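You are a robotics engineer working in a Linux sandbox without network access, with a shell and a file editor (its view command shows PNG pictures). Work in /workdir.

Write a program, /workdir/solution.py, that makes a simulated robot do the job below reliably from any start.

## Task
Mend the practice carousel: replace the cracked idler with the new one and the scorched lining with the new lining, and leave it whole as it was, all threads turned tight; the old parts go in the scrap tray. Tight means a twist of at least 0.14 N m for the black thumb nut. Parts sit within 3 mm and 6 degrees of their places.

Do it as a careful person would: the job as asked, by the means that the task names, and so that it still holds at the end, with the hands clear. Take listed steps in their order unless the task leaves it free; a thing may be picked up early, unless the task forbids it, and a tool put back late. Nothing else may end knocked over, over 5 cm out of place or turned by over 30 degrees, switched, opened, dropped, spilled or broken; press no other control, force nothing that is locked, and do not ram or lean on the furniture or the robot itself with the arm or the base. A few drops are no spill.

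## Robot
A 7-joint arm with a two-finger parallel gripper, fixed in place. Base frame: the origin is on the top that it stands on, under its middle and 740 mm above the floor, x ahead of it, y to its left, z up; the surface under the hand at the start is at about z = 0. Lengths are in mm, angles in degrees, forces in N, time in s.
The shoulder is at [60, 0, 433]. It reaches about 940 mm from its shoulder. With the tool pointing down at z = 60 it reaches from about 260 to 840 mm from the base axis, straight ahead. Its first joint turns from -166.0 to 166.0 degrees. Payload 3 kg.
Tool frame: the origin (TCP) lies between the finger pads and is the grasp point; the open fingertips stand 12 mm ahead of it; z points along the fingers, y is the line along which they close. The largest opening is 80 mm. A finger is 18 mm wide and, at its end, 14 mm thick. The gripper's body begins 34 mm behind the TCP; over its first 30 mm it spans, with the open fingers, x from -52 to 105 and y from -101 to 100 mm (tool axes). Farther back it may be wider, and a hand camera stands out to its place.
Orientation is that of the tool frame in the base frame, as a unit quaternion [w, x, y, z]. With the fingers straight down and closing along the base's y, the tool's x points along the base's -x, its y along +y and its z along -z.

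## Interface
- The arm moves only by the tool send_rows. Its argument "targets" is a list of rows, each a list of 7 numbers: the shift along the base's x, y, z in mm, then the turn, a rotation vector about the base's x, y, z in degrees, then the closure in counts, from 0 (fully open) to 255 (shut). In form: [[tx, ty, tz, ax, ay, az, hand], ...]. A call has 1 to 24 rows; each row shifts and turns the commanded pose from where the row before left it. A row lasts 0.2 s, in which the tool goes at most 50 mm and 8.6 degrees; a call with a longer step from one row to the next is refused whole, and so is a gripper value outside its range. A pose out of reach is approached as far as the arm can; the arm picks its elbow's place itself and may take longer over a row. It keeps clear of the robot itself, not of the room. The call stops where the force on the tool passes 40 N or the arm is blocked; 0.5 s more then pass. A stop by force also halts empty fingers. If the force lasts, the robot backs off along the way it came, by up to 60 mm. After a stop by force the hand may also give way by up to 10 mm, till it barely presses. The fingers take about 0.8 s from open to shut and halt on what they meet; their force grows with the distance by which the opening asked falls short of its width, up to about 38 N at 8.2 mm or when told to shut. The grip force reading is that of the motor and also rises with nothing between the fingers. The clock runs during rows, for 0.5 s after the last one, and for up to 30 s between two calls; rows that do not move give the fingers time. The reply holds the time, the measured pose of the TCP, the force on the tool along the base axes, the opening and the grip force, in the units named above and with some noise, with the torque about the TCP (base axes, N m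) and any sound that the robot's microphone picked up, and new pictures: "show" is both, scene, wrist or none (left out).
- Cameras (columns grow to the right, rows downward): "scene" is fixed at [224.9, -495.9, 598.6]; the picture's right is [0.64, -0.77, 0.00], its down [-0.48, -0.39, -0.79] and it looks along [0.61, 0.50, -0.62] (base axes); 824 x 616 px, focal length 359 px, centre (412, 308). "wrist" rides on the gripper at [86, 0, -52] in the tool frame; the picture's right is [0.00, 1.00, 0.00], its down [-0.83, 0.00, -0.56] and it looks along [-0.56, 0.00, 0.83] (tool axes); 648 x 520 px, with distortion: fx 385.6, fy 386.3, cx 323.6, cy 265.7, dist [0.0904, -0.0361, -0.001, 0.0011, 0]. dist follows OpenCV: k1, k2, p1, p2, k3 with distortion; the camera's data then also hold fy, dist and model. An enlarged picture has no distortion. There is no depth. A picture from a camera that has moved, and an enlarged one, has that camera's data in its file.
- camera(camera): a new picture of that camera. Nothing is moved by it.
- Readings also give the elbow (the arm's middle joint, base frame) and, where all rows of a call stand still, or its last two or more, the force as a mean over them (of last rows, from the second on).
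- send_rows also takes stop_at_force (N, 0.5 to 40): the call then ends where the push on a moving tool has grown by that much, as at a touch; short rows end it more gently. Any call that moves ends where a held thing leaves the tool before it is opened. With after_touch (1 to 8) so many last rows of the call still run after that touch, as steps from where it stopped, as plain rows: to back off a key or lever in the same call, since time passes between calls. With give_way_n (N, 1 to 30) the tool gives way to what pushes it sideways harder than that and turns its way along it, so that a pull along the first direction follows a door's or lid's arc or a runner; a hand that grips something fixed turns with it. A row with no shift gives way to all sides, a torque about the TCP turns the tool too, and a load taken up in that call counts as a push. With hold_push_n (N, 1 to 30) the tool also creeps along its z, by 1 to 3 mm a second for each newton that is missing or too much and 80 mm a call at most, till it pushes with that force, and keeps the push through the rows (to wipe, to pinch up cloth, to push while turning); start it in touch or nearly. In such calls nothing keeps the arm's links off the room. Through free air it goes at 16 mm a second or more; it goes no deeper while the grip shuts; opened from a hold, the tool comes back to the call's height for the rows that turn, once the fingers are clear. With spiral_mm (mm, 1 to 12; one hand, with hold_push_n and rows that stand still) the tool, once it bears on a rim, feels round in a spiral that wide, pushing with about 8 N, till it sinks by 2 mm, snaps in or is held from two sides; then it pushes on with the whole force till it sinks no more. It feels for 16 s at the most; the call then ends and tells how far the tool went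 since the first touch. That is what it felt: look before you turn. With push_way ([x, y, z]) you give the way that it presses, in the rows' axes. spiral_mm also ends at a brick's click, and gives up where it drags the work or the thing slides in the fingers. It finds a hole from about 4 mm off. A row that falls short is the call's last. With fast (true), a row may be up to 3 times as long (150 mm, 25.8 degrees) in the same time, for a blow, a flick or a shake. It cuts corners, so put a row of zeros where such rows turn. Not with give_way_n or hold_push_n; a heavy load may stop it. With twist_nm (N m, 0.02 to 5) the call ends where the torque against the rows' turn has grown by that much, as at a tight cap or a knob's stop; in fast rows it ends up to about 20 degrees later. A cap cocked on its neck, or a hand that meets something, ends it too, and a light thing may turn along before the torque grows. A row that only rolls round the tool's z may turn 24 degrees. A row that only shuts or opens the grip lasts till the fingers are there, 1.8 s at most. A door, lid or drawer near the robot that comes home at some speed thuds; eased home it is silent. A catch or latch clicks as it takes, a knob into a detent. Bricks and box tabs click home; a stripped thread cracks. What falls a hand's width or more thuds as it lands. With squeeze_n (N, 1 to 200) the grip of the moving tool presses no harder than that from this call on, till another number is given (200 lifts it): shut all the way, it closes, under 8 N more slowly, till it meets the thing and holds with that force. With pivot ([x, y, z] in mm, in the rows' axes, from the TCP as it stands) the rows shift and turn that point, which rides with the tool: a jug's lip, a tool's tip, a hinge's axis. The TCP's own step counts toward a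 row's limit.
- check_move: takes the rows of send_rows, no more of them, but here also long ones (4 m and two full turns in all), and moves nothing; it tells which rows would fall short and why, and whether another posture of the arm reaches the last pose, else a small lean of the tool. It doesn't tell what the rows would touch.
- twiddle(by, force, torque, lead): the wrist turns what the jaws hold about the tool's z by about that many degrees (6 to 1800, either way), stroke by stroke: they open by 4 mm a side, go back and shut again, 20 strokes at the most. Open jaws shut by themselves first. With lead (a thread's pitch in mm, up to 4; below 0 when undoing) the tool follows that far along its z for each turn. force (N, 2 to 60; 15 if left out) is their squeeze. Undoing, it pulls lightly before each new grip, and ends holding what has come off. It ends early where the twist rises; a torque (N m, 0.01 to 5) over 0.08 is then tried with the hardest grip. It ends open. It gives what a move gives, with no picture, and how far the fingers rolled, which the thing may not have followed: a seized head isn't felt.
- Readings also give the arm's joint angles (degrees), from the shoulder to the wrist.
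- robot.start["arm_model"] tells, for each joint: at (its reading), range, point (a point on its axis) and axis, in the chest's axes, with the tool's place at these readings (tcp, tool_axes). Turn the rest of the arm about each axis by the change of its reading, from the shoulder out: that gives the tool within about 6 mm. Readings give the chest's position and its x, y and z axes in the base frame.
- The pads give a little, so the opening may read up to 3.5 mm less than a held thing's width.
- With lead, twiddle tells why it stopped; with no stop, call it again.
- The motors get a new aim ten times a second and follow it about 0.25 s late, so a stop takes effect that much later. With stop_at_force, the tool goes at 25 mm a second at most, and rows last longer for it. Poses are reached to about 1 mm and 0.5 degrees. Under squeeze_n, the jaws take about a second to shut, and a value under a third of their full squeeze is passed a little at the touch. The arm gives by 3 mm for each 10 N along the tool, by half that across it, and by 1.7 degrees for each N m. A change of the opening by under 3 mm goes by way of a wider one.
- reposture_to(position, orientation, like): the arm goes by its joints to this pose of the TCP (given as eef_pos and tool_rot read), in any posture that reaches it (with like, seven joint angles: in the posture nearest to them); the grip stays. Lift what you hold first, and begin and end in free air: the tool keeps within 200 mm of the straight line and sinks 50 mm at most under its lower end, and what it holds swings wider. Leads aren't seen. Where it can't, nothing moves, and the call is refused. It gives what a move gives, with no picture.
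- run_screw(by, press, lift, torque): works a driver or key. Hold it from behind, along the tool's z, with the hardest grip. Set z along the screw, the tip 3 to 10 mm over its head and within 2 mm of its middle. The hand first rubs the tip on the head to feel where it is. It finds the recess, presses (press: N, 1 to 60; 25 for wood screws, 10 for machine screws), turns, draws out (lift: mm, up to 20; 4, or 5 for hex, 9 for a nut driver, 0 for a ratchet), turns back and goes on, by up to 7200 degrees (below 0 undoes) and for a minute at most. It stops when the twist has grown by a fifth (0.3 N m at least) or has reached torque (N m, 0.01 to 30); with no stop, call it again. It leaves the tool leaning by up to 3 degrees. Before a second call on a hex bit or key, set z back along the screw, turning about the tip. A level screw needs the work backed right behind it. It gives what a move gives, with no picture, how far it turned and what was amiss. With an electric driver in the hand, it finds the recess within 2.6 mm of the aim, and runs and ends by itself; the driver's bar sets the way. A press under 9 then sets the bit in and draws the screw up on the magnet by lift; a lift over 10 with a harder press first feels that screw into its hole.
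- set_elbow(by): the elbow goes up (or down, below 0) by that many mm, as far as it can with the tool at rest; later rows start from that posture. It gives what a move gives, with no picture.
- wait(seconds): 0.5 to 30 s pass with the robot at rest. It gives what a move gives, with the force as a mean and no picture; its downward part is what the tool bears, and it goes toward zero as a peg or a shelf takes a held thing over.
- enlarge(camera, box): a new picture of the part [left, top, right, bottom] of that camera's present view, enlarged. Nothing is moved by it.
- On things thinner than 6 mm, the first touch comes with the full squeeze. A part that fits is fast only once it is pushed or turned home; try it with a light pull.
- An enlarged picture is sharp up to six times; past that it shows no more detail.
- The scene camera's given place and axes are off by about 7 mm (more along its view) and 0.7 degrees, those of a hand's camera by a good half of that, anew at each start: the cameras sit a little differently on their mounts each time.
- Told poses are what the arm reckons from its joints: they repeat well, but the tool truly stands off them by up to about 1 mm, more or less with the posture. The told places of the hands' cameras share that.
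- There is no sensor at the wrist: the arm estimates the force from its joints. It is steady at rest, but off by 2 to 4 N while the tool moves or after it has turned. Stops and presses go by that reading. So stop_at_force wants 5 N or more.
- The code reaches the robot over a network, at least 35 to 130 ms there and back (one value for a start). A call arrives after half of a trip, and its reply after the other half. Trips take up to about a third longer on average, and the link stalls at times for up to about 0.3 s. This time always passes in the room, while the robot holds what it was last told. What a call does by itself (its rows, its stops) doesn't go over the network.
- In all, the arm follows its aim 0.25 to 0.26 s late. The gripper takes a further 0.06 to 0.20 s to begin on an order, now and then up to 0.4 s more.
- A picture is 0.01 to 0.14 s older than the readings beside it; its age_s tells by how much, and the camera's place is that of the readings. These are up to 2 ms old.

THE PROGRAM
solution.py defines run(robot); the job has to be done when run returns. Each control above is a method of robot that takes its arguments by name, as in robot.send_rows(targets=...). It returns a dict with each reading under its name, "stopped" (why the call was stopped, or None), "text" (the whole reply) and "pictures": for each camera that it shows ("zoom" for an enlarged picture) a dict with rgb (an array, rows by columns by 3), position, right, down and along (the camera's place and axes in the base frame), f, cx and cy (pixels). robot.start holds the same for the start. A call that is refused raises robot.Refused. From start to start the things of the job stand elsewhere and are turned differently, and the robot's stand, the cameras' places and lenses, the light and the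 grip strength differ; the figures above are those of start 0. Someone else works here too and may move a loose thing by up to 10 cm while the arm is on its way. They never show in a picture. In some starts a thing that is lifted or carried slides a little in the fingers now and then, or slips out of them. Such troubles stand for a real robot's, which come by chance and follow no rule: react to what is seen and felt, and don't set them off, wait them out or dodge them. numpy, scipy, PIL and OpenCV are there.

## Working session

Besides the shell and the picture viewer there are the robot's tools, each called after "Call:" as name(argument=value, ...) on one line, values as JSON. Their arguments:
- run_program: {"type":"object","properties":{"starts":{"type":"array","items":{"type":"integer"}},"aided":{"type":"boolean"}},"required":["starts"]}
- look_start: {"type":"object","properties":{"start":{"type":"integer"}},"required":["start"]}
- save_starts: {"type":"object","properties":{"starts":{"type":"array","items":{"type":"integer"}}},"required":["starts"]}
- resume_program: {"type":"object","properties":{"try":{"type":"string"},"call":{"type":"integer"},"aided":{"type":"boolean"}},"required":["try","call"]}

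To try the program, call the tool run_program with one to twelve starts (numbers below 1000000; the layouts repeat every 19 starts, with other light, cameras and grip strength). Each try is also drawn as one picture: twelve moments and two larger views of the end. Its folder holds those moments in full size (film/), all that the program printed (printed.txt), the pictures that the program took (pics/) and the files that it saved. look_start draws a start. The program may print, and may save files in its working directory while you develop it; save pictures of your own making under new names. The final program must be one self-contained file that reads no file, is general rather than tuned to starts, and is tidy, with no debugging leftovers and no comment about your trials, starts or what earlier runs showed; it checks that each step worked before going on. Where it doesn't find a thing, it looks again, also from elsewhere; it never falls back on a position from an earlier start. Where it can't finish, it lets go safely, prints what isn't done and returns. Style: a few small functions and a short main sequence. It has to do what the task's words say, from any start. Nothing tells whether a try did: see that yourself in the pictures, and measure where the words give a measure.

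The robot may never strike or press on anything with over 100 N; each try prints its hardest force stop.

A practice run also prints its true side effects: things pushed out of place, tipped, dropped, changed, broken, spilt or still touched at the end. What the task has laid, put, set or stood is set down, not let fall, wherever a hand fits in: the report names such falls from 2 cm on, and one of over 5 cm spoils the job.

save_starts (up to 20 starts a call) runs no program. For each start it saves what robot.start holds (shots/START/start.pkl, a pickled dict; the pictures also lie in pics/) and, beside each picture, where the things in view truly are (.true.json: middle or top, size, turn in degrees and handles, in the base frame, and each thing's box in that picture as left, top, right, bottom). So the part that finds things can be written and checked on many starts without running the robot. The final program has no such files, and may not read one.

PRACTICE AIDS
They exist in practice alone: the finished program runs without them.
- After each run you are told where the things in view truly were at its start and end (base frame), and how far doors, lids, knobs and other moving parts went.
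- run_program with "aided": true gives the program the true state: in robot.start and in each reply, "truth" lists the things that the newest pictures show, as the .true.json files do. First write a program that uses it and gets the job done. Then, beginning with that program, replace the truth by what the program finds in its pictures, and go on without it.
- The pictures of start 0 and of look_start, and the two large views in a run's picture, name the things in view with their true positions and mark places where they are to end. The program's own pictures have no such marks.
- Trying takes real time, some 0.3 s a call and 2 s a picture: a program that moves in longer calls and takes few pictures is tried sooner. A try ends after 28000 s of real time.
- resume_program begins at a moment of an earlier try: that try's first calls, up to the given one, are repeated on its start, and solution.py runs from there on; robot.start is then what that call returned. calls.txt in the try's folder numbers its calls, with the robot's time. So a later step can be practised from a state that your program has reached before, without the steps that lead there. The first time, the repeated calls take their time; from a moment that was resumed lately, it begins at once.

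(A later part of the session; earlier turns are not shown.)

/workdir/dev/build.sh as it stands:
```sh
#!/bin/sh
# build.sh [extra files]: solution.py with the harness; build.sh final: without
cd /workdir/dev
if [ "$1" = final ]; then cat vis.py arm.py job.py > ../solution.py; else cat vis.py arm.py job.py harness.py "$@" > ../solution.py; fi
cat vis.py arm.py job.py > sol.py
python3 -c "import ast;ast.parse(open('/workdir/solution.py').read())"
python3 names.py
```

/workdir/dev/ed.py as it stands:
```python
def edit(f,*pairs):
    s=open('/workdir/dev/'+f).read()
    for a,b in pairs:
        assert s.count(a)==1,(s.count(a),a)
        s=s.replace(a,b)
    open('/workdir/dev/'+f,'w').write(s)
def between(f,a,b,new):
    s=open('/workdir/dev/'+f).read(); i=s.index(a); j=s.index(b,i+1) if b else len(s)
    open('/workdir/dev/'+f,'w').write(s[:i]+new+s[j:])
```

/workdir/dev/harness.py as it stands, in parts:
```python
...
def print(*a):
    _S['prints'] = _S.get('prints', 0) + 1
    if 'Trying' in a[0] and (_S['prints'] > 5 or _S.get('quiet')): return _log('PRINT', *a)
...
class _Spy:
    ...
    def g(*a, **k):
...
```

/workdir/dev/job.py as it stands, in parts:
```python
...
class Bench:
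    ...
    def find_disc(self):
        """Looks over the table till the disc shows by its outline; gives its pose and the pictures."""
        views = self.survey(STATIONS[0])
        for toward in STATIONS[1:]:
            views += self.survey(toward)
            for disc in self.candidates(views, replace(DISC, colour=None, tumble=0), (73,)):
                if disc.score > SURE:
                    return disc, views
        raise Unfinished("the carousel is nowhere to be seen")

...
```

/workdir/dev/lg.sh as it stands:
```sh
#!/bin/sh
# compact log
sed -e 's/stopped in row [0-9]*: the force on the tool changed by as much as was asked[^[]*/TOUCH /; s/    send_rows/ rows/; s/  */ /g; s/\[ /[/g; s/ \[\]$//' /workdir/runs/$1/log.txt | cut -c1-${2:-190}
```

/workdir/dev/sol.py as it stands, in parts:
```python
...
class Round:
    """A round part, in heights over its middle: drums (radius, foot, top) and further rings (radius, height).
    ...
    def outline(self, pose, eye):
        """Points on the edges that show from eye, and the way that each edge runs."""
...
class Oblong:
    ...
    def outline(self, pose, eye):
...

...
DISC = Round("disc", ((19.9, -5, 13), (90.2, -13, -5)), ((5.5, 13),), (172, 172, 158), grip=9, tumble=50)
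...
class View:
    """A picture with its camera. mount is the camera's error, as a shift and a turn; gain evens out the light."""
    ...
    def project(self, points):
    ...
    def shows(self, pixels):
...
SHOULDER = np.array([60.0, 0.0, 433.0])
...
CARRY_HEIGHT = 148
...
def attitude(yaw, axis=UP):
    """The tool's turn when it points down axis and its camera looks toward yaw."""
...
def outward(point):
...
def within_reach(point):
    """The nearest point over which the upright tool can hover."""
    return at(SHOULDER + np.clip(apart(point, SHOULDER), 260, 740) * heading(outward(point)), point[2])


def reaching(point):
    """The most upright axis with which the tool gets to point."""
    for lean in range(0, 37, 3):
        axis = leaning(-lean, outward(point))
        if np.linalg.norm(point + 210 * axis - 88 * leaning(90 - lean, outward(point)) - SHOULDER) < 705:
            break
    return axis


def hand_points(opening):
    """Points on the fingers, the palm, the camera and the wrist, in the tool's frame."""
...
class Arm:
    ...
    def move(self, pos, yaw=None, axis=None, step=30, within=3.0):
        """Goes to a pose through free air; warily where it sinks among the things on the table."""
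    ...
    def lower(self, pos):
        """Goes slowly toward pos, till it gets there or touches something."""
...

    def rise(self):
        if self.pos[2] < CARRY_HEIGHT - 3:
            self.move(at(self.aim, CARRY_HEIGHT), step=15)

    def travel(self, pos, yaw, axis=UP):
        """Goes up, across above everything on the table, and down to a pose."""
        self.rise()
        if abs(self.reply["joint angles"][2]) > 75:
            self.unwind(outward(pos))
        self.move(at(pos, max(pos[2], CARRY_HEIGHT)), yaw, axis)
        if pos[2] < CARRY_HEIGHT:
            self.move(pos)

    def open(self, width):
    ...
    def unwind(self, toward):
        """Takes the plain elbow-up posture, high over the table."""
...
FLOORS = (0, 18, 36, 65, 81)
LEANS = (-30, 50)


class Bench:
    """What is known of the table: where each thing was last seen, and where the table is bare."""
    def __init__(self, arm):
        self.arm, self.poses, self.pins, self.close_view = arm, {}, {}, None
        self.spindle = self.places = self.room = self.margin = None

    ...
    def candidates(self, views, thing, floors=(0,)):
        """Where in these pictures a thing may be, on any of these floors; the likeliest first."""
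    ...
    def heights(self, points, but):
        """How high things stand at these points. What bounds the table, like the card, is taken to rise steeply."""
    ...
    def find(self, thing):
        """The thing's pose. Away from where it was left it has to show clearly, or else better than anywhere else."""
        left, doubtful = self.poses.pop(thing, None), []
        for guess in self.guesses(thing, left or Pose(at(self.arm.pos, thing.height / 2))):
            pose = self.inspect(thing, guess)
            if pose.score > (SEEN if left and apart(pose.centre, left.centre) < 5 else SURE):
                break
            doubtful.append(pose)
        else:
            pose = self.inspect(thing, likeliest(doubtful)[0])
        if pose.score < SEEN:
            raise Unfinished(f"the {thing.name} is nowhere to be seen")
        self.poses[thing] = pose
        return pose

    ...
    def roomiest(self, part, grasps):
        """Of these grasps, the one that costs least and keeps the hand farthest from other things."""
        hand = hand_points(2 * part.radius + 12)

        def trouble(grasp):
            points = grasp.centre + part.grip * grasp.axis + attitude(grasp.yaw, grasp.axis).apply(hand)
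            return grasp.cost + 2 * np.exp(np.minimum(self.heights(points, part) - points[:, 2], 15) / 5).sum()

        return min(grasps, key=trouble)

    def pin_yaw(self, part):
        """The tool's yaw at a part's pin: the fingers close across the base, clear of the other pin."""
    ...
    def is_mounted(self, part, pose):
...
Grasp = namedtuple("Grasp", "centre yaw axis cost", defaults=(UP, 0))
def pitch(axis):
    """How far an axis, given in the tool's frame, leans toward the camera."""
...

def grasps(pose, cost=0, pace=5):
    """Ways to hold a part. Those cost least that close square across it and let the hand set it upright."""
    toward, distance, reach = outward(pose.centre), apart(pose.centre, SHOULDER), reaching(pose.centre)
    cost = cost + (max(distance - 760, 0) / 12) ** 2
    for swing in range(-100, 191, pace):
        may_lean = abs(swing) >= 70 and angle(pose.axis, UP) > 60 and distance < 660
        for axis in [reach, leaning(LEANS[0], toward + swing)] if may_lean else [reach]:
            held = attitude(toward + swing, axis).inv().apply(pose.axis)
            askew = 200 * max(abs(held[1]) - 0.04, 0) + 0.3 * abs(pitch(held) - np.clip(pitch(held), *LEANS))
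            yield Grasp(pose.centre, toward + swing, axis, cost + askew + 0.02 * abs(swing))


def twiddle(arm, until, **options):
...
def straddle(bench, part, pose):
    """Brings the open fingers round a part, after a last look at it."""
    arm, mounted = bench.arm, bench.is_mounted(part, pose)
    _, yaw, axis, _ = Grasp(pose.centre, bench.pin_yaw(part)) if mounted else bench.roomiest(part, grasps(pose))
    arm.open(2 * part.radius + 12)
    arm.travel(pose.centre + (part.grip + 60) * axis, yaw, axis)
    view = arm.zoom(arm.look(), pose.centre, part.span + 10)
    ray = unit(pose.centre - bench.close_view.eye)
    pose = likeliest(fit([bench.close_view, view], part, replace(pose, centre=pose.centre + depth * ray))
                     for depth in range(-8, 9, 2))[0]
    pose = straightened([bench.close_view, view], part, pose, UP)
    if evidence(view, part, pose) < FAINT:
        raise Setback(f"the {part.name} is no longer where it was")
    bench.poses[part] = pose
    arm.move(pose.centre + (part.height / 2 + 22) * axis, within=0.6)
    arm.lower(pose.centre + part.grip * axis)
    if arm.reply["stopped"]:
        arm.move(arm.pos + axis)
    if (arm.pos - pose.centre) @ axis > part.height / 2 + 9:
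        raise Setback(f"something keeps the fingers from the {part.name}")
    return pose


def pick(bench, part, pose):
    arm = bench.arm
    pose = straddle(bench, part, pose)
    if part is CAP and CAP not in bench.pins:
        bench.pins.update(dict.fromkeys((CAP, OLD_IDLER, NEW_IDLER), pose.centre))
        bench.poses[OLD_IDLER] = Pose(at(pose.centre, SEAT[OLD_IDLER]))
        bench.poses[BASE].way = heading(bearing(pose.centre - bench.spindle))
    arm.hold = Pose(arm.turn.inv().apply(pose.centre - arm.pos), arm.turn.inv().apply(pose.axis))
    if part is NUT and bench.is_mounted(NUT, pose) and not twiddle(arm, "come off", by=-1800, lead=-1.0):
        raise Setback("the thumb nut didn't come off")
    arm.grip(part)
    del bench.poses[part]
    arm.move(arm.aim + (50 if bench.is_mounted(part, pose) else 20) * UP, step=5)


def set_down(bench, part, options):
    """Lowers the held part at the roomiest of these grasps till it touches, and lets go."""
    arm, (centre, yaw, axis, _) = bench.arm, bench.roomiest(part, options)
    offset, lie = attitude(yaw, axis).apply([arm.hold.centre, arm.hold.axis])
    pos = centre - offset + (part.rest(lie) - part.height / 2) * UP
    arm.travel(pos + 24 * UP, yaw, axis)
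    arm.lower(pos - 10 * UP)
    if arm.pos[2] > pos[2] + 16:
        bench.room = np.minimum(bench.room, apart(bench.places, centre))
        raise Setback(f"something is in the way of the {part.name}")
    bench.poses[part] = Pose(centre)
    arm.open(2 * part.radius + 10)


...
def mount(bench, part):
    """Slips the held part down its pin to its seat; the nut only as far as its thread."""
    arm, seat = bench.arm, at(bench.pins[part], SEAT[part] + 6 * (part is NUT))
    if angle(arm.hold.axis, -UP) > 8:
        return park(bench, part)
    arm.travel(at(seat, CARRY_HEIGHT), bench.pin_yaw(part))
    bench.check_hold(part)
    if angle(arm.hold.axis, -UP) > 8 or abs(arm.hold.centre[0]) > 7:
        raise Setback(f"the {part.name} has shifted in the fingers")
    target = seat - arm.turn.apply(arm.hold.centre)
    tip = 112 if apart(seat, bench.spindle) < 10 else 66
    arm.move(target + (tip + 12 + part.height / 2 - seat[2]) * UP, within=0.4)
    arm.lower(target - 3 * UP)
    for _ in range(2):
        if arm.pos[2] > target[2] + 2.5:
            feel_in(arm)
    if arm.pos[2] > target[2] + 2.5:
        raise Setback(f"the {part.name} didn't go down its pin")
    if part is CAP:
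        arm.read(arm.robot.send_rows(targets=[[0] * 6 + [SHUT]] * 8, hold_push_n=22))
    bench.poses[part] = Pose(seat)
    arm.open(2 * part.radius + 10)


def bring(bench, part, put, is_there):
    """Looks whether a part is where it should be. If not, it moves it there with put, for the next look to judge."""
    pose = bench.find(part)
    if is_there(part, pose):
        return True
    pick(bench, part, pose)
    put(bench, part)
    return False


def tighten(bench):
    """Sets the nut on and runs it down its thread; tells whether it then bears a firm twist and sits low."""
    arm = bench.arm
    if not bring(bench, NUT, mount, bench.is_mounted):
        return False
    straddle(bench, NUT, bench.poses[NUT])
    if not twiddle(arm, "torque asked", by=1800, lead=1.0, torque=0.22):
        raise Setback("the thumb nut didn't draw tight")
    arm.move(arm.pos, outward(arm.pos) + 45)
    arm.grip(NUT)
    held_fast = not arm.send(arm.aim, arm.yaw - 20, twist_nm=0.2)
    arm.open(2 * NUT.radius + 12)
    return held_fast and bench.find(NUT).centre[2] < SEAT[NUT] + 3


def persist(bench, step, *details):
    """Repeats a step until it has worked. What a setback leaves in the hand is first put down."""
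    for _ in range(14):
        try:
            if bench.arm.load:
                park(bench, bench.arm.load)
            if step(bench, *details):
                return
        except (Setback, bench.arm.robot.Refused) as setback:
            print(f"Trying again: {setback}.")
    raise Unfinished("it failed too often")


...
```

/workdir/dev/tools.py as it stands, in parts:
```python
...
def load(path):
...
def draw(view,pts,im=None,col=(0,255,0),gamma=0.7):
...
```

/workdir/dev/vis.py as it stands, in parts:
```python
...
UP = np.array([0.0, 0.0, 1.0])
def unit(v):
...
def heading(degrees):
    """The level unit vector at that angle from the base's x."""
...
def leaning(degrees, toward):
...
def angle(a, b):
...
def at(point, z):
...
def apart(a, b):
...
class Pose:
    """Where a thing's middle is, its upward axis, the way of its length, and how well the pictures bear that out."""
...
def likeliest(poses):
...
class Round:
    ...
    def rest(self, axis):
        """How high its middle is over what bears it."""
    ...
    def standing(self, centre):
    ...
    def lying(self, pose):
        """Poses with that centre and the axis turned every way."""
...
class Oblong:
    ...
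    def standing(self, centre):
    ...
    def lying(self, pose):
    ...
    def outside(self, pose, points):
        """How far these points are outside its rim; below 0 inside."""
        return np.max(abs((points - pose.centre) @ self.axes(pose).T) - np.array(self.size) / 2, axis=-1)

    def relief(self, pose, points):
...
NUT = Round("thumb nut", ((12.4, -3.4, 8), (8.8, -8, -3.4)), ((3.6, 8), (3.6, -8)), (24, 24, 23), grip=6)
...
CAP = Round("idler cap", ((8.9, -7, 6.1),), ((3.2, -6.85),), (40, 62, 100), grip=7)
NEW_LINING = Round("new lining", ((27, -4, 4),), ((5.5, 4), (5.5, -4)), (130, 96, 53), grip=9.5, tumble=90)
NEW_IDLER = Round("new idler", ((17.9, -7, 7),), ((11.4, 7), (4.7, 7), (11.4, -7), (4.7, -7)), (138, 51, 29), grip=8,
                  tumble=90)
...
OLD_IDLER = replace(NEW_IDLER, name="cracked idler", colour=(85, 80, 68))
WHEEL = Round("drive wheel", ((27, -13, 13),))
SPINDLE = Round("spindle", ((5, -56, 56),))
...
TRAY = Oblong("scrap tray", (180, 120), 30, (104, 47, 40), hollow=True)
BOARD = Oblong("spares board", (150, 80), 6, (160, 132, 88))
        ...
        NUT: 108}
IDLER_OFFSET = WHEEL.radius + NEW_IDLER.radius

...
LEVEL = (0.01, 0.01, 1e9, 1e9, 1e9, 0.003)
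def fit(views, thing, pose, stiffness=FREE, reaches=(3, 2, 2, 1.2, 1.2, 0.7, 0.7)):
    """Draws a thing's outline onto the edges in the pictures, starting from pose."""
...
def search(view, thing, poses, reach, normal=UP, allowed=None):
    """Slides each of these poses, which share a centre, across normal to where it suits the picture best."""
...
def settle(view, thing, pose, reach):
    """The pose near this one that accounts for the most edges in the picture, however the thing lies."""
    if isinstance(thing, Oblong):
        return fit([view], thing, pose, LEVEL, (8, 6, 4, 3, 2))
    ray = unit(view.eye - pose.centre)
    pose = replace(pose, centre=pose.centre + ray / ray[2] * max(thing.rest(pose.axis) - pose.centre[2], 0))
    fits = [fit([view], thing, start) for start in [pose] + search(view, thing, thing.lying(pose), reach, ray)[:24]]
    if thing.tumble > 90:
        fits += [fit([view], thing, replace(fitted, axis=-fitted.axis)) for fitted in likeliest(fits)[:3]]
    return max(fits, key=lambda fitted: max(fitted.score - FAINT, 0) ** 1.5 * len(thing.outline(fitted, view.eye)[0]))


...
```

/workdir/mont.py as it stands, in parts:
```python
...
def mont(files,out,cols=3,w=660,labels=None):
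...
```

View /workdir/v/a.png

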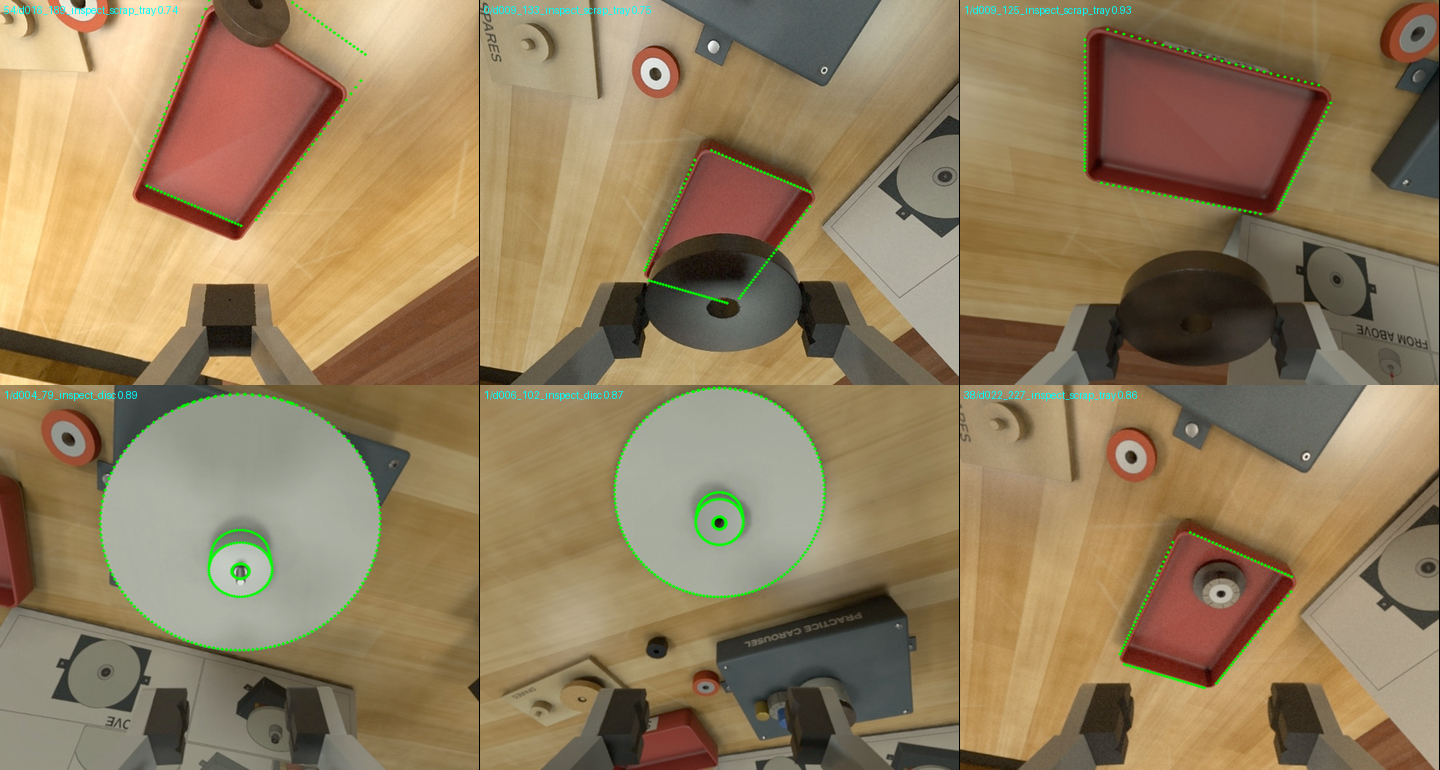

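```bash
cd /workdir/dev && python3 - <<'E'
from ed import *
edit('vis.py',
('''        return fit([view], thing, pose, LEVEL, (8, 6, 4, 3, 2))
''','''        starts = [replace(pose, centre=pose.centre + shift * pose.way) for shift in (0, -reach, reach)]
        starts += search(view, thing, thing.standing(pose.centre), 110)[:2]
        return likeliest(fit([view], thing, start, LEVEL, (8, 6, 4, 3, 2)) for start in starts)[0]
'''),
('''    fits = [fit([view], thing, start) for start in [pose] + search(view, thing, thing.lying(pose), reach, ray)[:24]]
''','''    starts = search(view, thing, thing.lying(pose), reach, ray)
    fits = [fit([view], thing, start) for start in [pose] + starts[:len(starts) // 2]]
'''),
('''        return np.max(abs((points - pose.centre) @ self.axes(pose).T) - np.array(self.size) / 2, axis=-1)
''','''        gaps = abs((points - pose.centre) @ self.axes(pose).T) - np.array(self.size) / 2 + CORNER_RADIUS
        return np.linalg.norm(gaps.clip(0), axis=-1) + gaps.max(-1).clip(None, 0) - CORNER_RADIUS
'''),
('IDLER_OFFSET = ','CORNER_RADIUS = 8\nIDLER_OFFSET = '))
edit('arm.py',
('apart(point, SHOULDER), 260, 740)','apart(point, SHOULDER), 290, 740)'),
('''def reaching(point):
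    """The most upright axis with which the tool gets to point."""
    for lean in range(0, 37, 3):
        axis = leaning(-lean, outward(point))
        if np.linalg.norm(point + 210 * axis - 88 * leaning(90 - lean, outward(point)) - SHOULDER) < 705:
            break
    return axis
''','''def overreach(point, axis):
    """By how much the wrist is too far from the shoulder when the tool points down axis at point."""
    inward = unit(np.cross(axis, np.cross(SHOULDER - point, axis)))
    return max(np.linalg.norm(point + 210 * axis + 88 * inward - SHOULDER) - 705, 0)


def reaching(point):
    """The most upright axis with which the tool gets to point."""
    return min((leaning(-lean, outward(point)) for lean in range(0, 37, 3)), key=lambda axis: overreach(point, axis))
'''),
('''        self.rise()
        if abs(self.reply["joint angles"][2]) > 75:
            self.unwind(outward(pos))
''','''        if self.is_cramped() or abs(outward(pos) - outward(self.pos)) > 100:
            self.unwind(outward(pos))
        if self.pos[2] < CARRY_HEIGHT - 3:
            self.move(at(self.aim, CARRY_HEIGHT), step=15)
'''),
('''    def rise(self):
        if self.pos[2] < CARRY_HEIGHT - 3:
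            self.move(at(self.aim, CARRY_HEIGHT), step=15)
''','''    def is_cramped(self):
        return abs(self.reply["joint angles"][2]) > 75 or "out of reach" in self.reply["text"]
'''))
edit('job.py',
('''        self.arm, self.poses, self.pins, self.close_view = arm, {}, {}, None
        self.spindle = self.places''','''        self.arm, self.poses, self.pins, self.tried = arm, {}, {}, []
        self.close_view = self.spindle = self.places'''),
('self.poses.pop(thing, None), []','self.poses.get(thing), []'),
('''        """Of these grasps, the one that costs least and keeps the hand farthest from other things."""
        hand = hand_points(2 * part.radius + 12)
''','''        """Of these grasps, the cheapest one that keeps the hand clear of other things and hasn't been tried."""
        hand = hand_points(2 * part.radius + SLACK)
'''),
('''            points = grasp.centre + part.grip * grasp.axis + attitude(grasp.yaw, grasp.axis).apply(hand)
            return grasp.cost + 2 * np.exp(np.minimum(self.heights(points, part) - points[:, 2], 15) / 5).sum()

        return min(grasps, key=trouble)
''','''            points = grip_point(part, grasp.centre, grasp.axis) + attitude(grasp.yaw, grasp.axis).apply(hand)
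            nearness = np.exp(np.minimum(self.heights(points, part) - points[:, 2], 15) / 5).sum()
            repeats = sum(apart(grasp.centre, old.centre) < 15 and abs(grasp.yaw - old.yaw) < 8 for old in self.tried)
            return grasp.cost + 2 * nearness + 15 * repeats + overreach(grasp.centre, grasp.axis)

        self.tried.append(min(grasps, key=trouble))
        return self.tried[-1]
'''),
('''    for swing in range(-100, 191, pace):
        may_lean = abs(swing) >= 70 and angle(pose.axis, UP) > 60 and distance < 660
        for axis in [reach, leaning(LEANS[0], toward + swing)] if may_lean else [reach]:
            held = attitude(toward + swing, axis).inv().apply(pose.axis)
            askew = 200 * max(abs(held[1]) - 0.04, 0) + 0.3 * abs(pitch(held) - np.clip(pitch(held), *LEANS))
            yield Grasp(pose.centre, toward + swing, axis, cost + askew + 0.02 * abs(swing))
''','''    for swing in range(-100, 191, pace):
        axes = [leaning(lean, toward + swing) for lean in leans]
        for axis in [reach] + [axis for axis in axes if axis @ heading(toward) > (250 - distance) / 400]:
            held, up = attitude(toward + swing, axis).inv().apply([pose.axis, UP])
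            askew = 200 * max(abs(held[1]) - 0.04, 0) + (up[1] / 0.02) ** 2
            awkward = 0.8 * abs(pitch(held) - np.clip(pitch(held), *LEANS)) + 15 * (axis is not reach)
            yield Grasp(pose.centre, toward + swing, axis, cost + askew + awkward + 0.02 * abs(swing))
'''),
('def grasps(pose, cost=0, pace=5):','''def grip_point(part, centre, axis):
    """Where the TCP holds a part: higher for a leaning hand, whose fingers reach down with a corner."""
    return centre + (part.grip + 0.08 * angle(axis, UP)) * UP


def grasps(pose, cost=0, pace=5, leans=()):'''),
('''    arm, mounted = bench.arm, bench.is_mounted(part, pose)
    _, yaw, axis, _ = Grasp(pose.centre, bench.pin_yaw(part)) if mounted else bench.roomiest(part, grasps(pose))
    arm.open(2 * part.radius + 12)
    arm.travel(pose.centre + (part.grip + 60) * axis, yaw, axis)
''','''    arm = bench.arm
    if bench.is_mounted(part, pose):
        yaw, axis = bench.pin_yaw(part), UP
    else:
        _, yaw, axis, _ = bench.roomiest(part, grasps(pose, leans=(-30, 30)))
    arm.open(2 * part.radius + SLACK)
    arm.travel(grip_point(part, pose.centre, axis) + 60 * axis, yaw, axis)
'''),
('for depth in range(-8, 9, 2))[0]','for depth in range(-14, 15, 2))[0]'),
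('''    arm.move(pose.centre + (part.height / 2 + 22) * axis, within=0.6)
    arm.lower(pose.centre + part.grip * axis)
    if arm.reply["stopped"]:
        arm.move(arm.pos + axis)
    if (arm.pos - pose.centre) @ axis > part.height / 2 + 9:
''','''    target = grip_point(part, pose.centre, axis)
    arm.move(target + (part.rest(pose.axis) + 15) * UP, within=0.6)
    arm.lower(target)
    if arm.reply["stopped"]:
        arm.move(arm.pos + UP)
    if arm.pos[2] > target[2] + 4:
'''),
('''    bench.poses[part] = Pose(centre)
    arm.open(2 * part.radius + 10)''','''    bench.poses[part] = Pose(centre)
    arm.open(2 * part.radius + SLACK)'''),
('''    bench.poses[part] = Pose(seat)
    arm.open(2 * part.radius + 10)''','''    bench.poses[part] = Pose(seat)
    arm.open(2 * part.radius + SLACK)'''),
('2 * NUT.radius + 12','2 * NUT.radius + SLACK'),
('LEANS = (-30, 50)\n','LEANS = (-30, 50)\nSLACK = 10\n'),
('''    """Looks whether a part is where it should be. If not, it moves it there with put, for the next look to judge."""
    pose = bench.find(part)
    if is_there(part, pose):
''','''    """Looks whether a part was set where it belongs. If not, it moves it there with put, for the next look to judge."""
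    was_set, pose = part in bench.poses, bench.find(part)
    if was_set and is_there(part, pose):
'''),
('''    for _ in range(14):
''','''    bench.tried.clear()
    for _ in range(14):
'''))
E
./build.sh; cat > t20.py <<'E'
from tools import *
from sol import *
import sol_old
class A: pass
b=Bench(A()); o,m=pickle.load(open('../runs/024_start21/margin.bin','rb')); b.places=o[None,None]; b.margin=m.astype(np.float32)
b.poses={TRAY:Pose(np.array([771,260,15.])),BOARD:Pose(np.array([741,107,3.]),way=heading(20)),NEW_LINING:Pose(np.array([703,95,22.]))}
p=Pose(np.array([873,162,7.]))
for i in range(8): print(b.roomiest(NEW_IDLER,grasps(p,leans=(-30,30))))
print([(r,round(angle(UP,reaching(np.array([60+r,0,7.])))),round(angle(UP,sol_old.reaching(np.array([60+r,0,7.]))))) for r in range(300,900,40)])
for tilt in (90,180):
  for tw in range(0,360,60):
    b.tried.clear(); p=Pose(np.array([520,-50,9.]),leaning(tilt,tw)); g=b.roomiest(CAP,grasps(p,leans=(-30,30))); print(tilt,tw,round(g.yaw),g.axis,round(pitch(attitude(g.yaw,g.axis).inv().apply(p.axis))))
E
python3 t20.py
```

```text
unused: [] long: [] lines 1019
Grasp(centre=array([873., 162.,   7.]), yaw=np.float64(191.26926833640985), axis=array([-0.58, -0.11,  0.81]), cost=np.float64(36.64631765821064))
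Grasp(centre=array([873., 162.,   7.]), yaw=np.float64(171.26926833640985), axis=array([-0.49,  0.08,  0.87]), cost=np.float64(51.24631765817277))
Grasp(centre=array([873., 162.,   7.]), yaw=np.float64(181.26926833640985), axis=array([-0.5 , -0.01,  0.87]), cost=np.float64(51.44631765811639))
Grasp(centre=array([873., 162.,   7.]), yaw=np.float64(-3.7307316635901397), axis=array([-0.5 ,  0.03,  0.87]), cost=np.float64(48.34631765812575))
Grasp(centre=array([873., 162.,   7.]), yaw=np.float64(161.26926833640985), axis=array([-0.47,  0.16,  0.87]), cost=np.float64(51.04631765837296))
Grasp(centre=array([873., 162.,   7.]), yaw=np.float64(191.26926833640985), axis=array([-0.58, -0.11,  0.81]), cost=np.float64(36.64631765821064))
Grasp(centre=array([873., 162.,   7.]), yaw=np.float64(6.26926833640986), axis=array([-0.5 , -0.05,  0.87]), cost=np.float64(48.14631765814498))
Grasp(centre=array([873., 162.,   7.]), yaw=np.float64(151.26926833640985), axis=array([-0.44,  0.24,  0.87]), cost=np.float64(50.84631765869283))
[(300, 0, 0), (340, 0, 0), (380, 0, 0), (420, 0, 0), (460, 0, 0), (500, 0, 0), (540, 0, 0), (580, 0, 0), (620, 0, 0), (660, 0, 0), (700, 0, 0), (740, 0, 0), (780, 9, 9), (820, 27, 27), (860, 36, 36)]
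90 0 179 [ 0.5  -0.01  0.87] 60
90 60 59 [0.26 0.43 0.87] -60
90 120 -61 [-0.24  0.44  0.87] 60
90 180 -1 [-0.5   0.01  0.87] 60
90 240 59 [-0.26 -0.43  0.87] 60
90 300 119 [ 0.24 -0.44  0.87] 60
180 0 -6 [-0.5   0.05  0.87] 150
180 60 -6 [-0.5   0.05  0.87] 150
180 120 -6 [-0.5   0.05  0.87] 150
180 180 -6 [-0.5   0.05  0.87] 150
180 240 -6 [-0.5   0.05  0.87] 150
180 300 -6 [-0.5   0.05  0.87] 150
```

Call:
run_program(starts=[21,19], aided=true)

```text
start 21: the program ran to its end; ended at 1044 s after 489 calls; force stops 0; side effects: none; picture: runs/025_start21/film.png
truly, at the start (base frame, mm): new idler middle [872.0, 162.0, 7.0], turned -148.0 degrees; new lining middle [703.0, 95.0, 22.0], turned 20.0 degrees; carousel disc middle [500.0, 180.0, 86.0], turned 0.0 degrees; black thumb nut middle [500.0, 180.0, 108.0], turned 0.0 degrees; scrap tray top [770.0, 260.0, 4.0], turned 0.0 degrees; leaflet middle [440.0, 410.0, 133.0], turned -2.0 degrees
truly, at the end (base frame, mm): carousel disc middle [500.0, 180.0, 86.0], turned 2.0 degrees; black thumb nut middle [500.0, 180.0, 108.0], turned -163.0 degrees; cracked idler middle [796.0, 262.0, 11.0], turned 20.0 degrees; scorched lining middle [743.0, 261.0, 8.0], turned 44.0 degrees; scrap tray top [770.0, 262.0, 4.0], turned 1.0 degrees; leaflet middle [440.0, 410.0, 133.0], turned -2.0 degrees; spares board middle [738.0, 108.0, 13.0], turned 20.0 degrees; scrap tray middle [770.0, 262.0, 15.0], turned 1.0 degrees
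[1038s #488] The carousel is mended.

start 19: the program ran to its end; ended at 94 s after 59 calls; force stops 0; side effects: none; picture: runs/025_start19/film.png
truly, at the start (base frame, mm): new idler middle [702.0, -283.0, 7.0], turned 14.0 degrees; new lining middle [587.0, -318.0, 22.0], turned -30.0 degrees; carousel disc middle [622.0, -155.0, 86.0], turned -45.0 degrees; black thumb nut middle [622.0, -155.0, 108.0], turned -45.0 degrees; scrap tray top [870.0, -290.0, 4.0], turned -45.0 degrees; spares board middle [620.0, -337.0, 13.0], turned -30.0 degrees
truly, at the end (base frame, mm): new idler middle [702.0, -283.0, 7.0], turned 14.0 degrees; new lining middle [587.0, -318.0, 22.0], turned -30.0 degrees; carousel disc middle [622.0, -155.0, 86.0], turned -45.0 degrees; black thumb nut middle [622.0, -155.0, 108.0], turned -45.0 degrees; scrap tray top [870.0, -290.0, 4.0], turned -45.0 degrees
[91s #58] Stopped, as the carousel is nowhere to be seen. Not done: find the carousel; take off the
```

```bash
cd /workdir/dev && ./lg.sh 025_start19 330; ./lg.sh 025_start21 200 | grep -A5 -m1 'roomiest new idler'; cat >> tools.py <<'E'
def looks(run):
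    import sol
    out=[]
    with open(f'/workdir/runs/{run}/looks.bin','rb') as f:
        while True:
            try: d=pickle.load(f)
            except Exception: return out
            out.append(d)
def asview(d,mount=None,gain=None):
    import sol
    pic=dict(d['pic']); pic['rgb']=cv2.imdecode(d['png'],1)
    return sol.View(pic,d['mount'] if mount is None else mount,int(0.7*len(pic['rgb'])) if d['cam']=='wrist' else None,d['gain'] if gain is None else gain)
E
python3 - <<'E'
from tools import *
from sol import *
V=[asview(d) for d in looks('025_start19')]
mont([draw(v,DISC.outline(Pose(np.array([622,-155,86.])),v.eye)[0],gamma=1) for v in V[:8]],'/workdir/v/a.png',4,380,[str(i) for i in range(8)])
E
```

```text
 43.6 #29 cands disc ['[623.9 -152.9 86.3] tilt 3.0 sc 0.54 | err [1.9 2.1 0.3] ttilt 0', '[626.3 -108.1 86.3] tilt 2.2 sc 0.34 | err [4.3 46.9 0.3] ttilt 0'] 1.2s
 66.4 #43 cands disc ['[623.9 -152.9 86.3] tilt 3.0 sc 0.54 | err [1.9 2.1 0.3] ttilt 0', '[626.3 -108.1 86.3] tilt 2.2 sc 0.34 | err [4.3 46.9 0.3] ttilt 0'] 1.9s
 90.8 #58 cands disc ['[623.9 -152.9 86.3] tilt 3.0 sc 0.54 | err [1.9 2.1 0.3] ttilt 0', '[626.3 -108.1 86.3] tilt 2.2 sc 0.34 | err [4.3 46.9 0.3] ttilt 0', '[492.0 -371.7 88.5] tilt 6.3 sc 0.24 | err [-130.0 -216.7 2.5] ttilt 0'] 2.0s
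 90.8 #58 PRINT Stopped, as the carousel is nowhere to be seen. Not done: find the carousel; take off the thumb nut; take off the disc; scrap the scorched lining; take off the idler cap; scrap the cracked idler; fit the new idler; fit the idler cap; fit the new lining; fit the disc; fit and tighten the thumb nut.
 522.8 #216 roomiest new idler [873.2 161.8 6.9] 191 36 36.8 0.1s
 547.8 #231 rows [872.9 162.3 21.2] w 46.1 F [-1.4, 0.6, 2.4] TOUCH
 548.5 #232 straddle new idler [872.5 161.6 7.7] tilt 0.0 sc 0.92 | err [0.5 -0.4 0.7] ttilt 0 tcp [871.7 162.7 21.7]
 550.9 #234 grip new idler [872.7 162.3 22.3] 34.9 43.2 [-3.0 90.0 23.0 47.0 -56.0 13.0 -150.0]
 552.5 #235 roomiest new idler [424.7 -136.7 7.0] -21 36 6.5 0.0s
 571.3 #240 rows [425.7 -136.6 22.3] w 34.9 F [0.0, -0.6, 2.3] TOUCH
```

View /workdir/v/a.png

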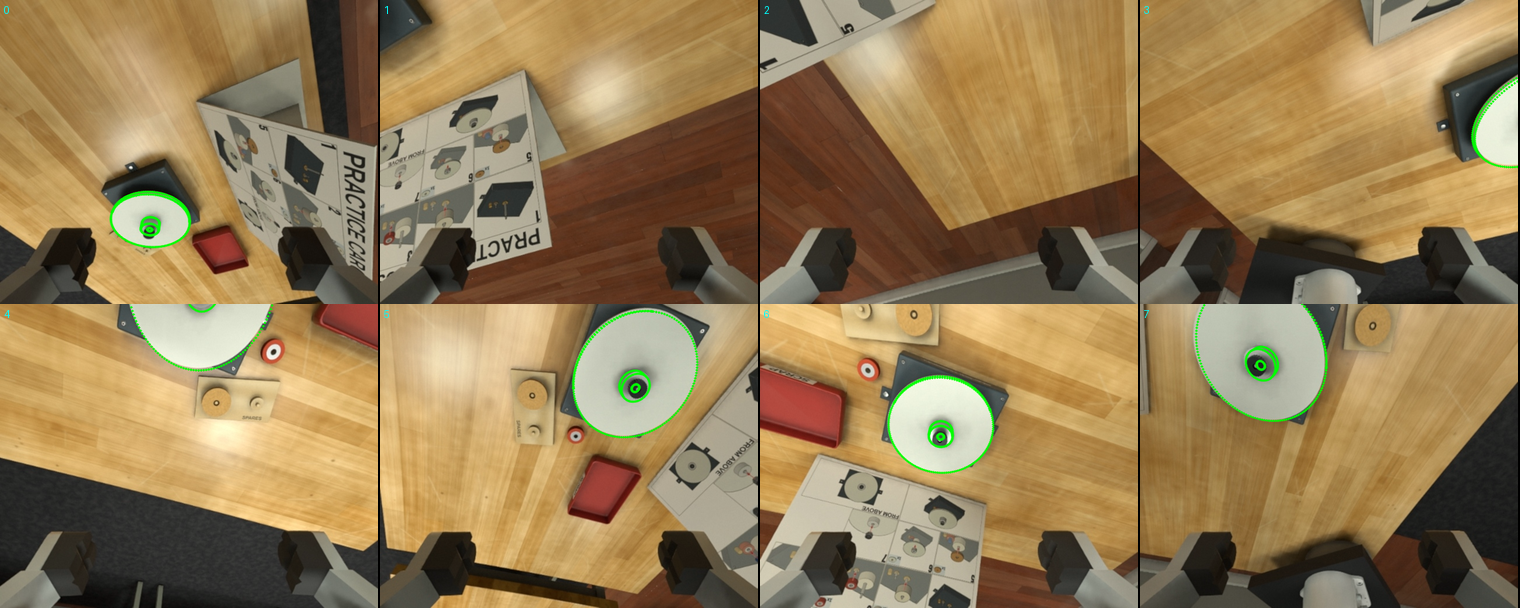

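```bash
cd /workdir/dev && grep -h -m1 'cands disc' ../runs/02[1-5]*/log.txt | sed 's/| err[^,]*//g; s/tilt [0-9.]* //g; s/  */ /g' | cut -c1-150; ls ../runs/022_start3/pics | head -5;  ls ../runs/022_start3/pics | wc -l; cat > t25.py <<'E'
from tools import *
from sol import *
PLATE=Round("plate",((90.2,-4,4),),tumble=0)
for r in sorted(glob.glob('../runs/*/looks.bin')):
    r=r.split('/')[2]; L=looks(r)[:8]; V=[asview(d) for d in L]; c=np.array(L[-1]['truth']['carousel disc']['centre'])
    b=Bench(None); print(r,[(int(apart(p.centre,c)),round(float(p.score),2)) for p in b.candidates(V,PLATE,(73,))],[(int(apart(p.centre,c)),round(float(p.score),2)) for p in b.candidates([v for v in V if not v.shows(v.project(c))],PLATE,(73,))])
E
python3 t25.py
```

```text
 41.8 #29 cands disc ['[447.7 333.9 89.2] sc 0.74 , '[698.4 247.8 88.8] sc 0.28 
 42.2 #30 cands disc ['[ 620.9 -151.7 84.2] sc 0.81 , '[ 626.3 -108.6 91.4] sc 0.42 , '[ 587.9 -289.1 90.4] sc 0.25 
 41.7 #30 cands disc ['[391.2 127.4 88.8] sc 0.83 , '[662.4 73.1 85.0] sc 0.26 , '[ 180.4 -369.2 94.4] sc 0.21 
 43.4 #32 cands disc ['[400.1 181.4 82.1] sc 0.80 
 42.6 #30 cands disc ['[448.6 181.1 80.1] sc 0.81 , '[588.0 54.5 86.8] sc 0.26 
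 42.0 #30 cands disc ['[501.0 181.8 83.1] sc 0.76 , '[750.0 543.4 114.5] sc 0.22 
 41.3 #30 cands disc ['[437.9 278.2 81.0] sc 0.77 , '[621.4 151.2 88.3] sc 0.31 , '[618.7 46.1 90.9] sc 0.28 
 40.9 #30 cands disc ['[544.6 280.2 86.2] sc 0.79 , '[745.7 176.1 88.6] sc 0.25 , '[547.3 182.3 78.7] sc 0.23 
 40.6 #29 cands disc ['[454.8 281.3 89.1] sc 0.76 , '[461.1 148.4 89.3] sc 0.37 , '[608.3 236.0 91.3] sc 0.28 
 39.7 #28 cands disc ['[450.8 281.4 84.8] sc 0.77 , '[465.1 148.8 91.9] sc 0.28 , '[676.4 179.6 90.1] sc 0.25 
 39.8 #29 cands disc ['[348.2 227.7 89.0] sc 0.84 , '[528.8 112.3 91.7] sc 0.26 , '[544.6 8.2 90.9] sc 0.24 
 39.8 #29 cands disc ['[497.7 281.8 85.2] sc 0.78 , '[517.0 169.5 87.9] sc 0.35 , '[660.1 204.9 87.0] sc 0.27 
 40.8 #30 cands disc ['[547.6 280.4 82.7] sc 0.79 , '[689.5 165.3 84.9] sc 0.31 
 40.6 #30 cands disc ['[ 620.7 -151.8 84.2] sc 0.79 , '[ 626.5 -109.8 94.2] sc 0.34 , '[ 587.2 -289.0 89.3] sc 0.26 
 40.2 #28 cands disc ['[391.2 127.6 89.1] sc 0.83 , '[661.9 72.8 85.1] sc 0.23 
 41.0 #29 cands disc ['[400.1 181.4 82.0] sc 0.80 
 40.6 #30 cands disc ['[497.8 180.4 90.9] sc 0.80 , '[495.2 107.3 94.7] sc 0.24 , '[763.3 382.1 78.1] sc 0.21 
 40.3 #29 cands disc ['[447.8 283.2 84.4] sc 0.77 , '[676.4 179.6 90.1] sc 0.25 , '[466.1 148.2 92.3] sc 0.23 
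 39.2 #28 cands disc ['[545.7 280.4 85.4] sc 0.78 , '[696.2 166.8 86.1] sc 0.24 , '[549.1 177.7 78.3] sc 0.21 
 39.4 #29 cands disc ['[447.3 178.0 79.0] sc 0.79 , '[582.1 60.1 94.6] sc 0.39 
 40.6 #29 cands disc ['[ 620.6 -154.8 90.3] sc 0.78 , '[593.4 -87.0 82.2] sc 0.26 , '[635.9 -64.8 91.3] sc 0.20 
 42.1 #30 cands disc ['[398.1 231.5 86.2] sc 0.79 , '[437.9 152.7 100.1] sc 0.23 , '[822.4 310.1 89.1] sc 0.20 
 40.6 #28 cands disc ['[448.3 176.5 81.9] sc 0.81 , '[585.1 54.4 84.9] sc 0.30 
 42.0 #31 cands disc ['[446.5 281.6 81.1] sc 0.77 , '[618.6 147.2 89.2] sc 0.32 
 40.8 #30 cands disc ['[550.8 283.7 83.9] sc 0.79 , '[688.3 166.2 86.4] sc 0.29 
 43.6 #29 cands disc ['[ 623.9 -152.9 86.3] sc 0.54 , '[ 626.3 -108.1 86.3] sc 0.34 
 39.8 #29 cands disc ['[495.7 179.3 91.1] sc 0.68 
000_scene.json
000_scene.png
000_wrist.json
000_wrist.png
006_wrist.json
188
023_start0 [(1, 0.98), (454, 0.21)] [(1, 0.61), (42, 0.59), (454, 0.21)]
023_start1 [(9, 0.99), (268, 0.32), (516, 0.26), (674, 0.25)] [(8, 0.71), (268, 0.32), (516, 0.26), (674, 0.25)]
024_start12 [(1, 0.99), (509, 0.23), (688, 0.2), (255, 0.2)] [(7, 0.6), (509, 0.23), (688, 0.2), (255, 0.2)]
024_start21 [(4, 0.99), (256, 0.33), (610, 0.23), (540, 0.23)] [(33, 0.43), (256, 0.33), (610, 0.23), (540, 0.23)]
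024_start27 [(3, 0.98), (243, 0.31), (132, 0.31), (656, 0.21)] [(243, 0.31), (132, 0.31), (656, 0.21)]
024_start28 [(4, 0.98), (130, 0.26), (616, 0.22), (749, 0.2)] [(7, 0.65), (130, 0.26), (616, 0.22), (749, 0.2)]
024_start32 [(3, 0.99), (414, 0.3), (653, 0.21), (524, 0.2)] [(10, 0.67), (414, 0.3), (653, 0.21), (524, 0.2)]
024_start38 [(1, 0.98), (458, 0.2)] [(4, 0.62), (458, 0.2)]
024_start44 [(2, 0.97), (65, 0.38), (431, 0.36), (689, 0.24)] [(1, 0.63), (65, 0.38), (431, 0.36), (689, 0.24)]
024_start51 [(2, 0.99), (411, 0.29), (522, 0.23), (649, 0.2)] [(13, 0.69), (411, 0.29), (522, 0.23), (649, 0.2)]
024_start54 [(4, 0.98), (139, 0.34), (413, 0.31), (690, 0.23), (441, 0.21)] [(139, 0.34), (413, 0.31), (690, 0.23), (441, 0.21)]
024_start9 [(2, 0.99), (624, 0.26), (418, 0.26), (751, 0.22)] [(2, 0.64), (624, 0.26), (418, 0.26), (751, 0.22)]
025_start19 [(3, 0.98), (536, 0.2)] [(4, 0.61), (536, 0.2)]
025_start21 [(4, 0.99), (256, 0.33), (541, 0.22), (626, 0.21)] [(34, 0.44), (256, 0.33), (541, 0.22), (626, 0.21)]
```

```bash
cd /workdir/dev && python3 - <<'E'
from ed import *
edit('vis.py',
('starts[:len(starts) // 2]','starts[:len(starts) // 2 + 1]'),
('WHEEL = Round(','DISC_RIM = replace(DISC, drums=DISC.drums[1:], rings=(), colour=None, tumble=0)\nWHEEL = Round('))
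edit('job.py',
('replace(DISC, colour=None, tumble=0)','DISC_RIM'),
('shows by its outline','shows by its rim'),
('    if arm.pos[2] > target[2] + 4:\n','    if arm.pos[2] - target[2] > 9 - part.grip + part.height / 2 * abs(pose.axis[2]):\n'))
E
./build.sh; sed -i 's/^PLATE=.*/PLATE=DISC_RIM/' t25.py; python3 t25.py | cut -c1-60
```

```text
unused: [] long: [] lines 1020
023_start0 [(1, 0.98), (43, 0.59), (426, 0.35)] [(43, 0.59),
023_start1 [(9, 0.99), (267, 0.34), (514, 0.23), (641, 0.22)
024_start12 [(1, 0.98), (508, 0.23), (260, 0.23), (681, 0.21
024_start21 [(4, 0.99), (257, 0.34), (539, 0.23), (606, 0.21
024_start27 [(3, 0.98), (241, 0.33), (133, 0.28), (658, 0.22
024_start28 [(4, 0.98), (131, 0.34), (614, 0.25), (743, 0.2)
024_start32 [(3, 0.99), (244, 0.28)] [(28, 0.49), (244, 0.28
024_start38 [(1, 0.98), (426, 0.33), (91, 0.33), (540, 0.21)
024_start44 [(2, 0.97), (74, 0.36), (428, 0.35), (688, 0.24)
024_start51 [(2, 0.99), (249, 0.25), (521, 0.22), (645, 0.22
024_start54 [(4, 0.98), (144, 0.36), (412, 0.29), (440, 0.23
024_start9 [(2, 0.99), (96, 0.26), (626, 0.26), (421, 0.25)]
025_start19 [(3, 0.98), (46, 0.6), (421, 0.35), (538, 0.23),
025_start21 [(4, 0.99), (256, 0.3)] [(43, 0.43), (256, 0.3)]
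```

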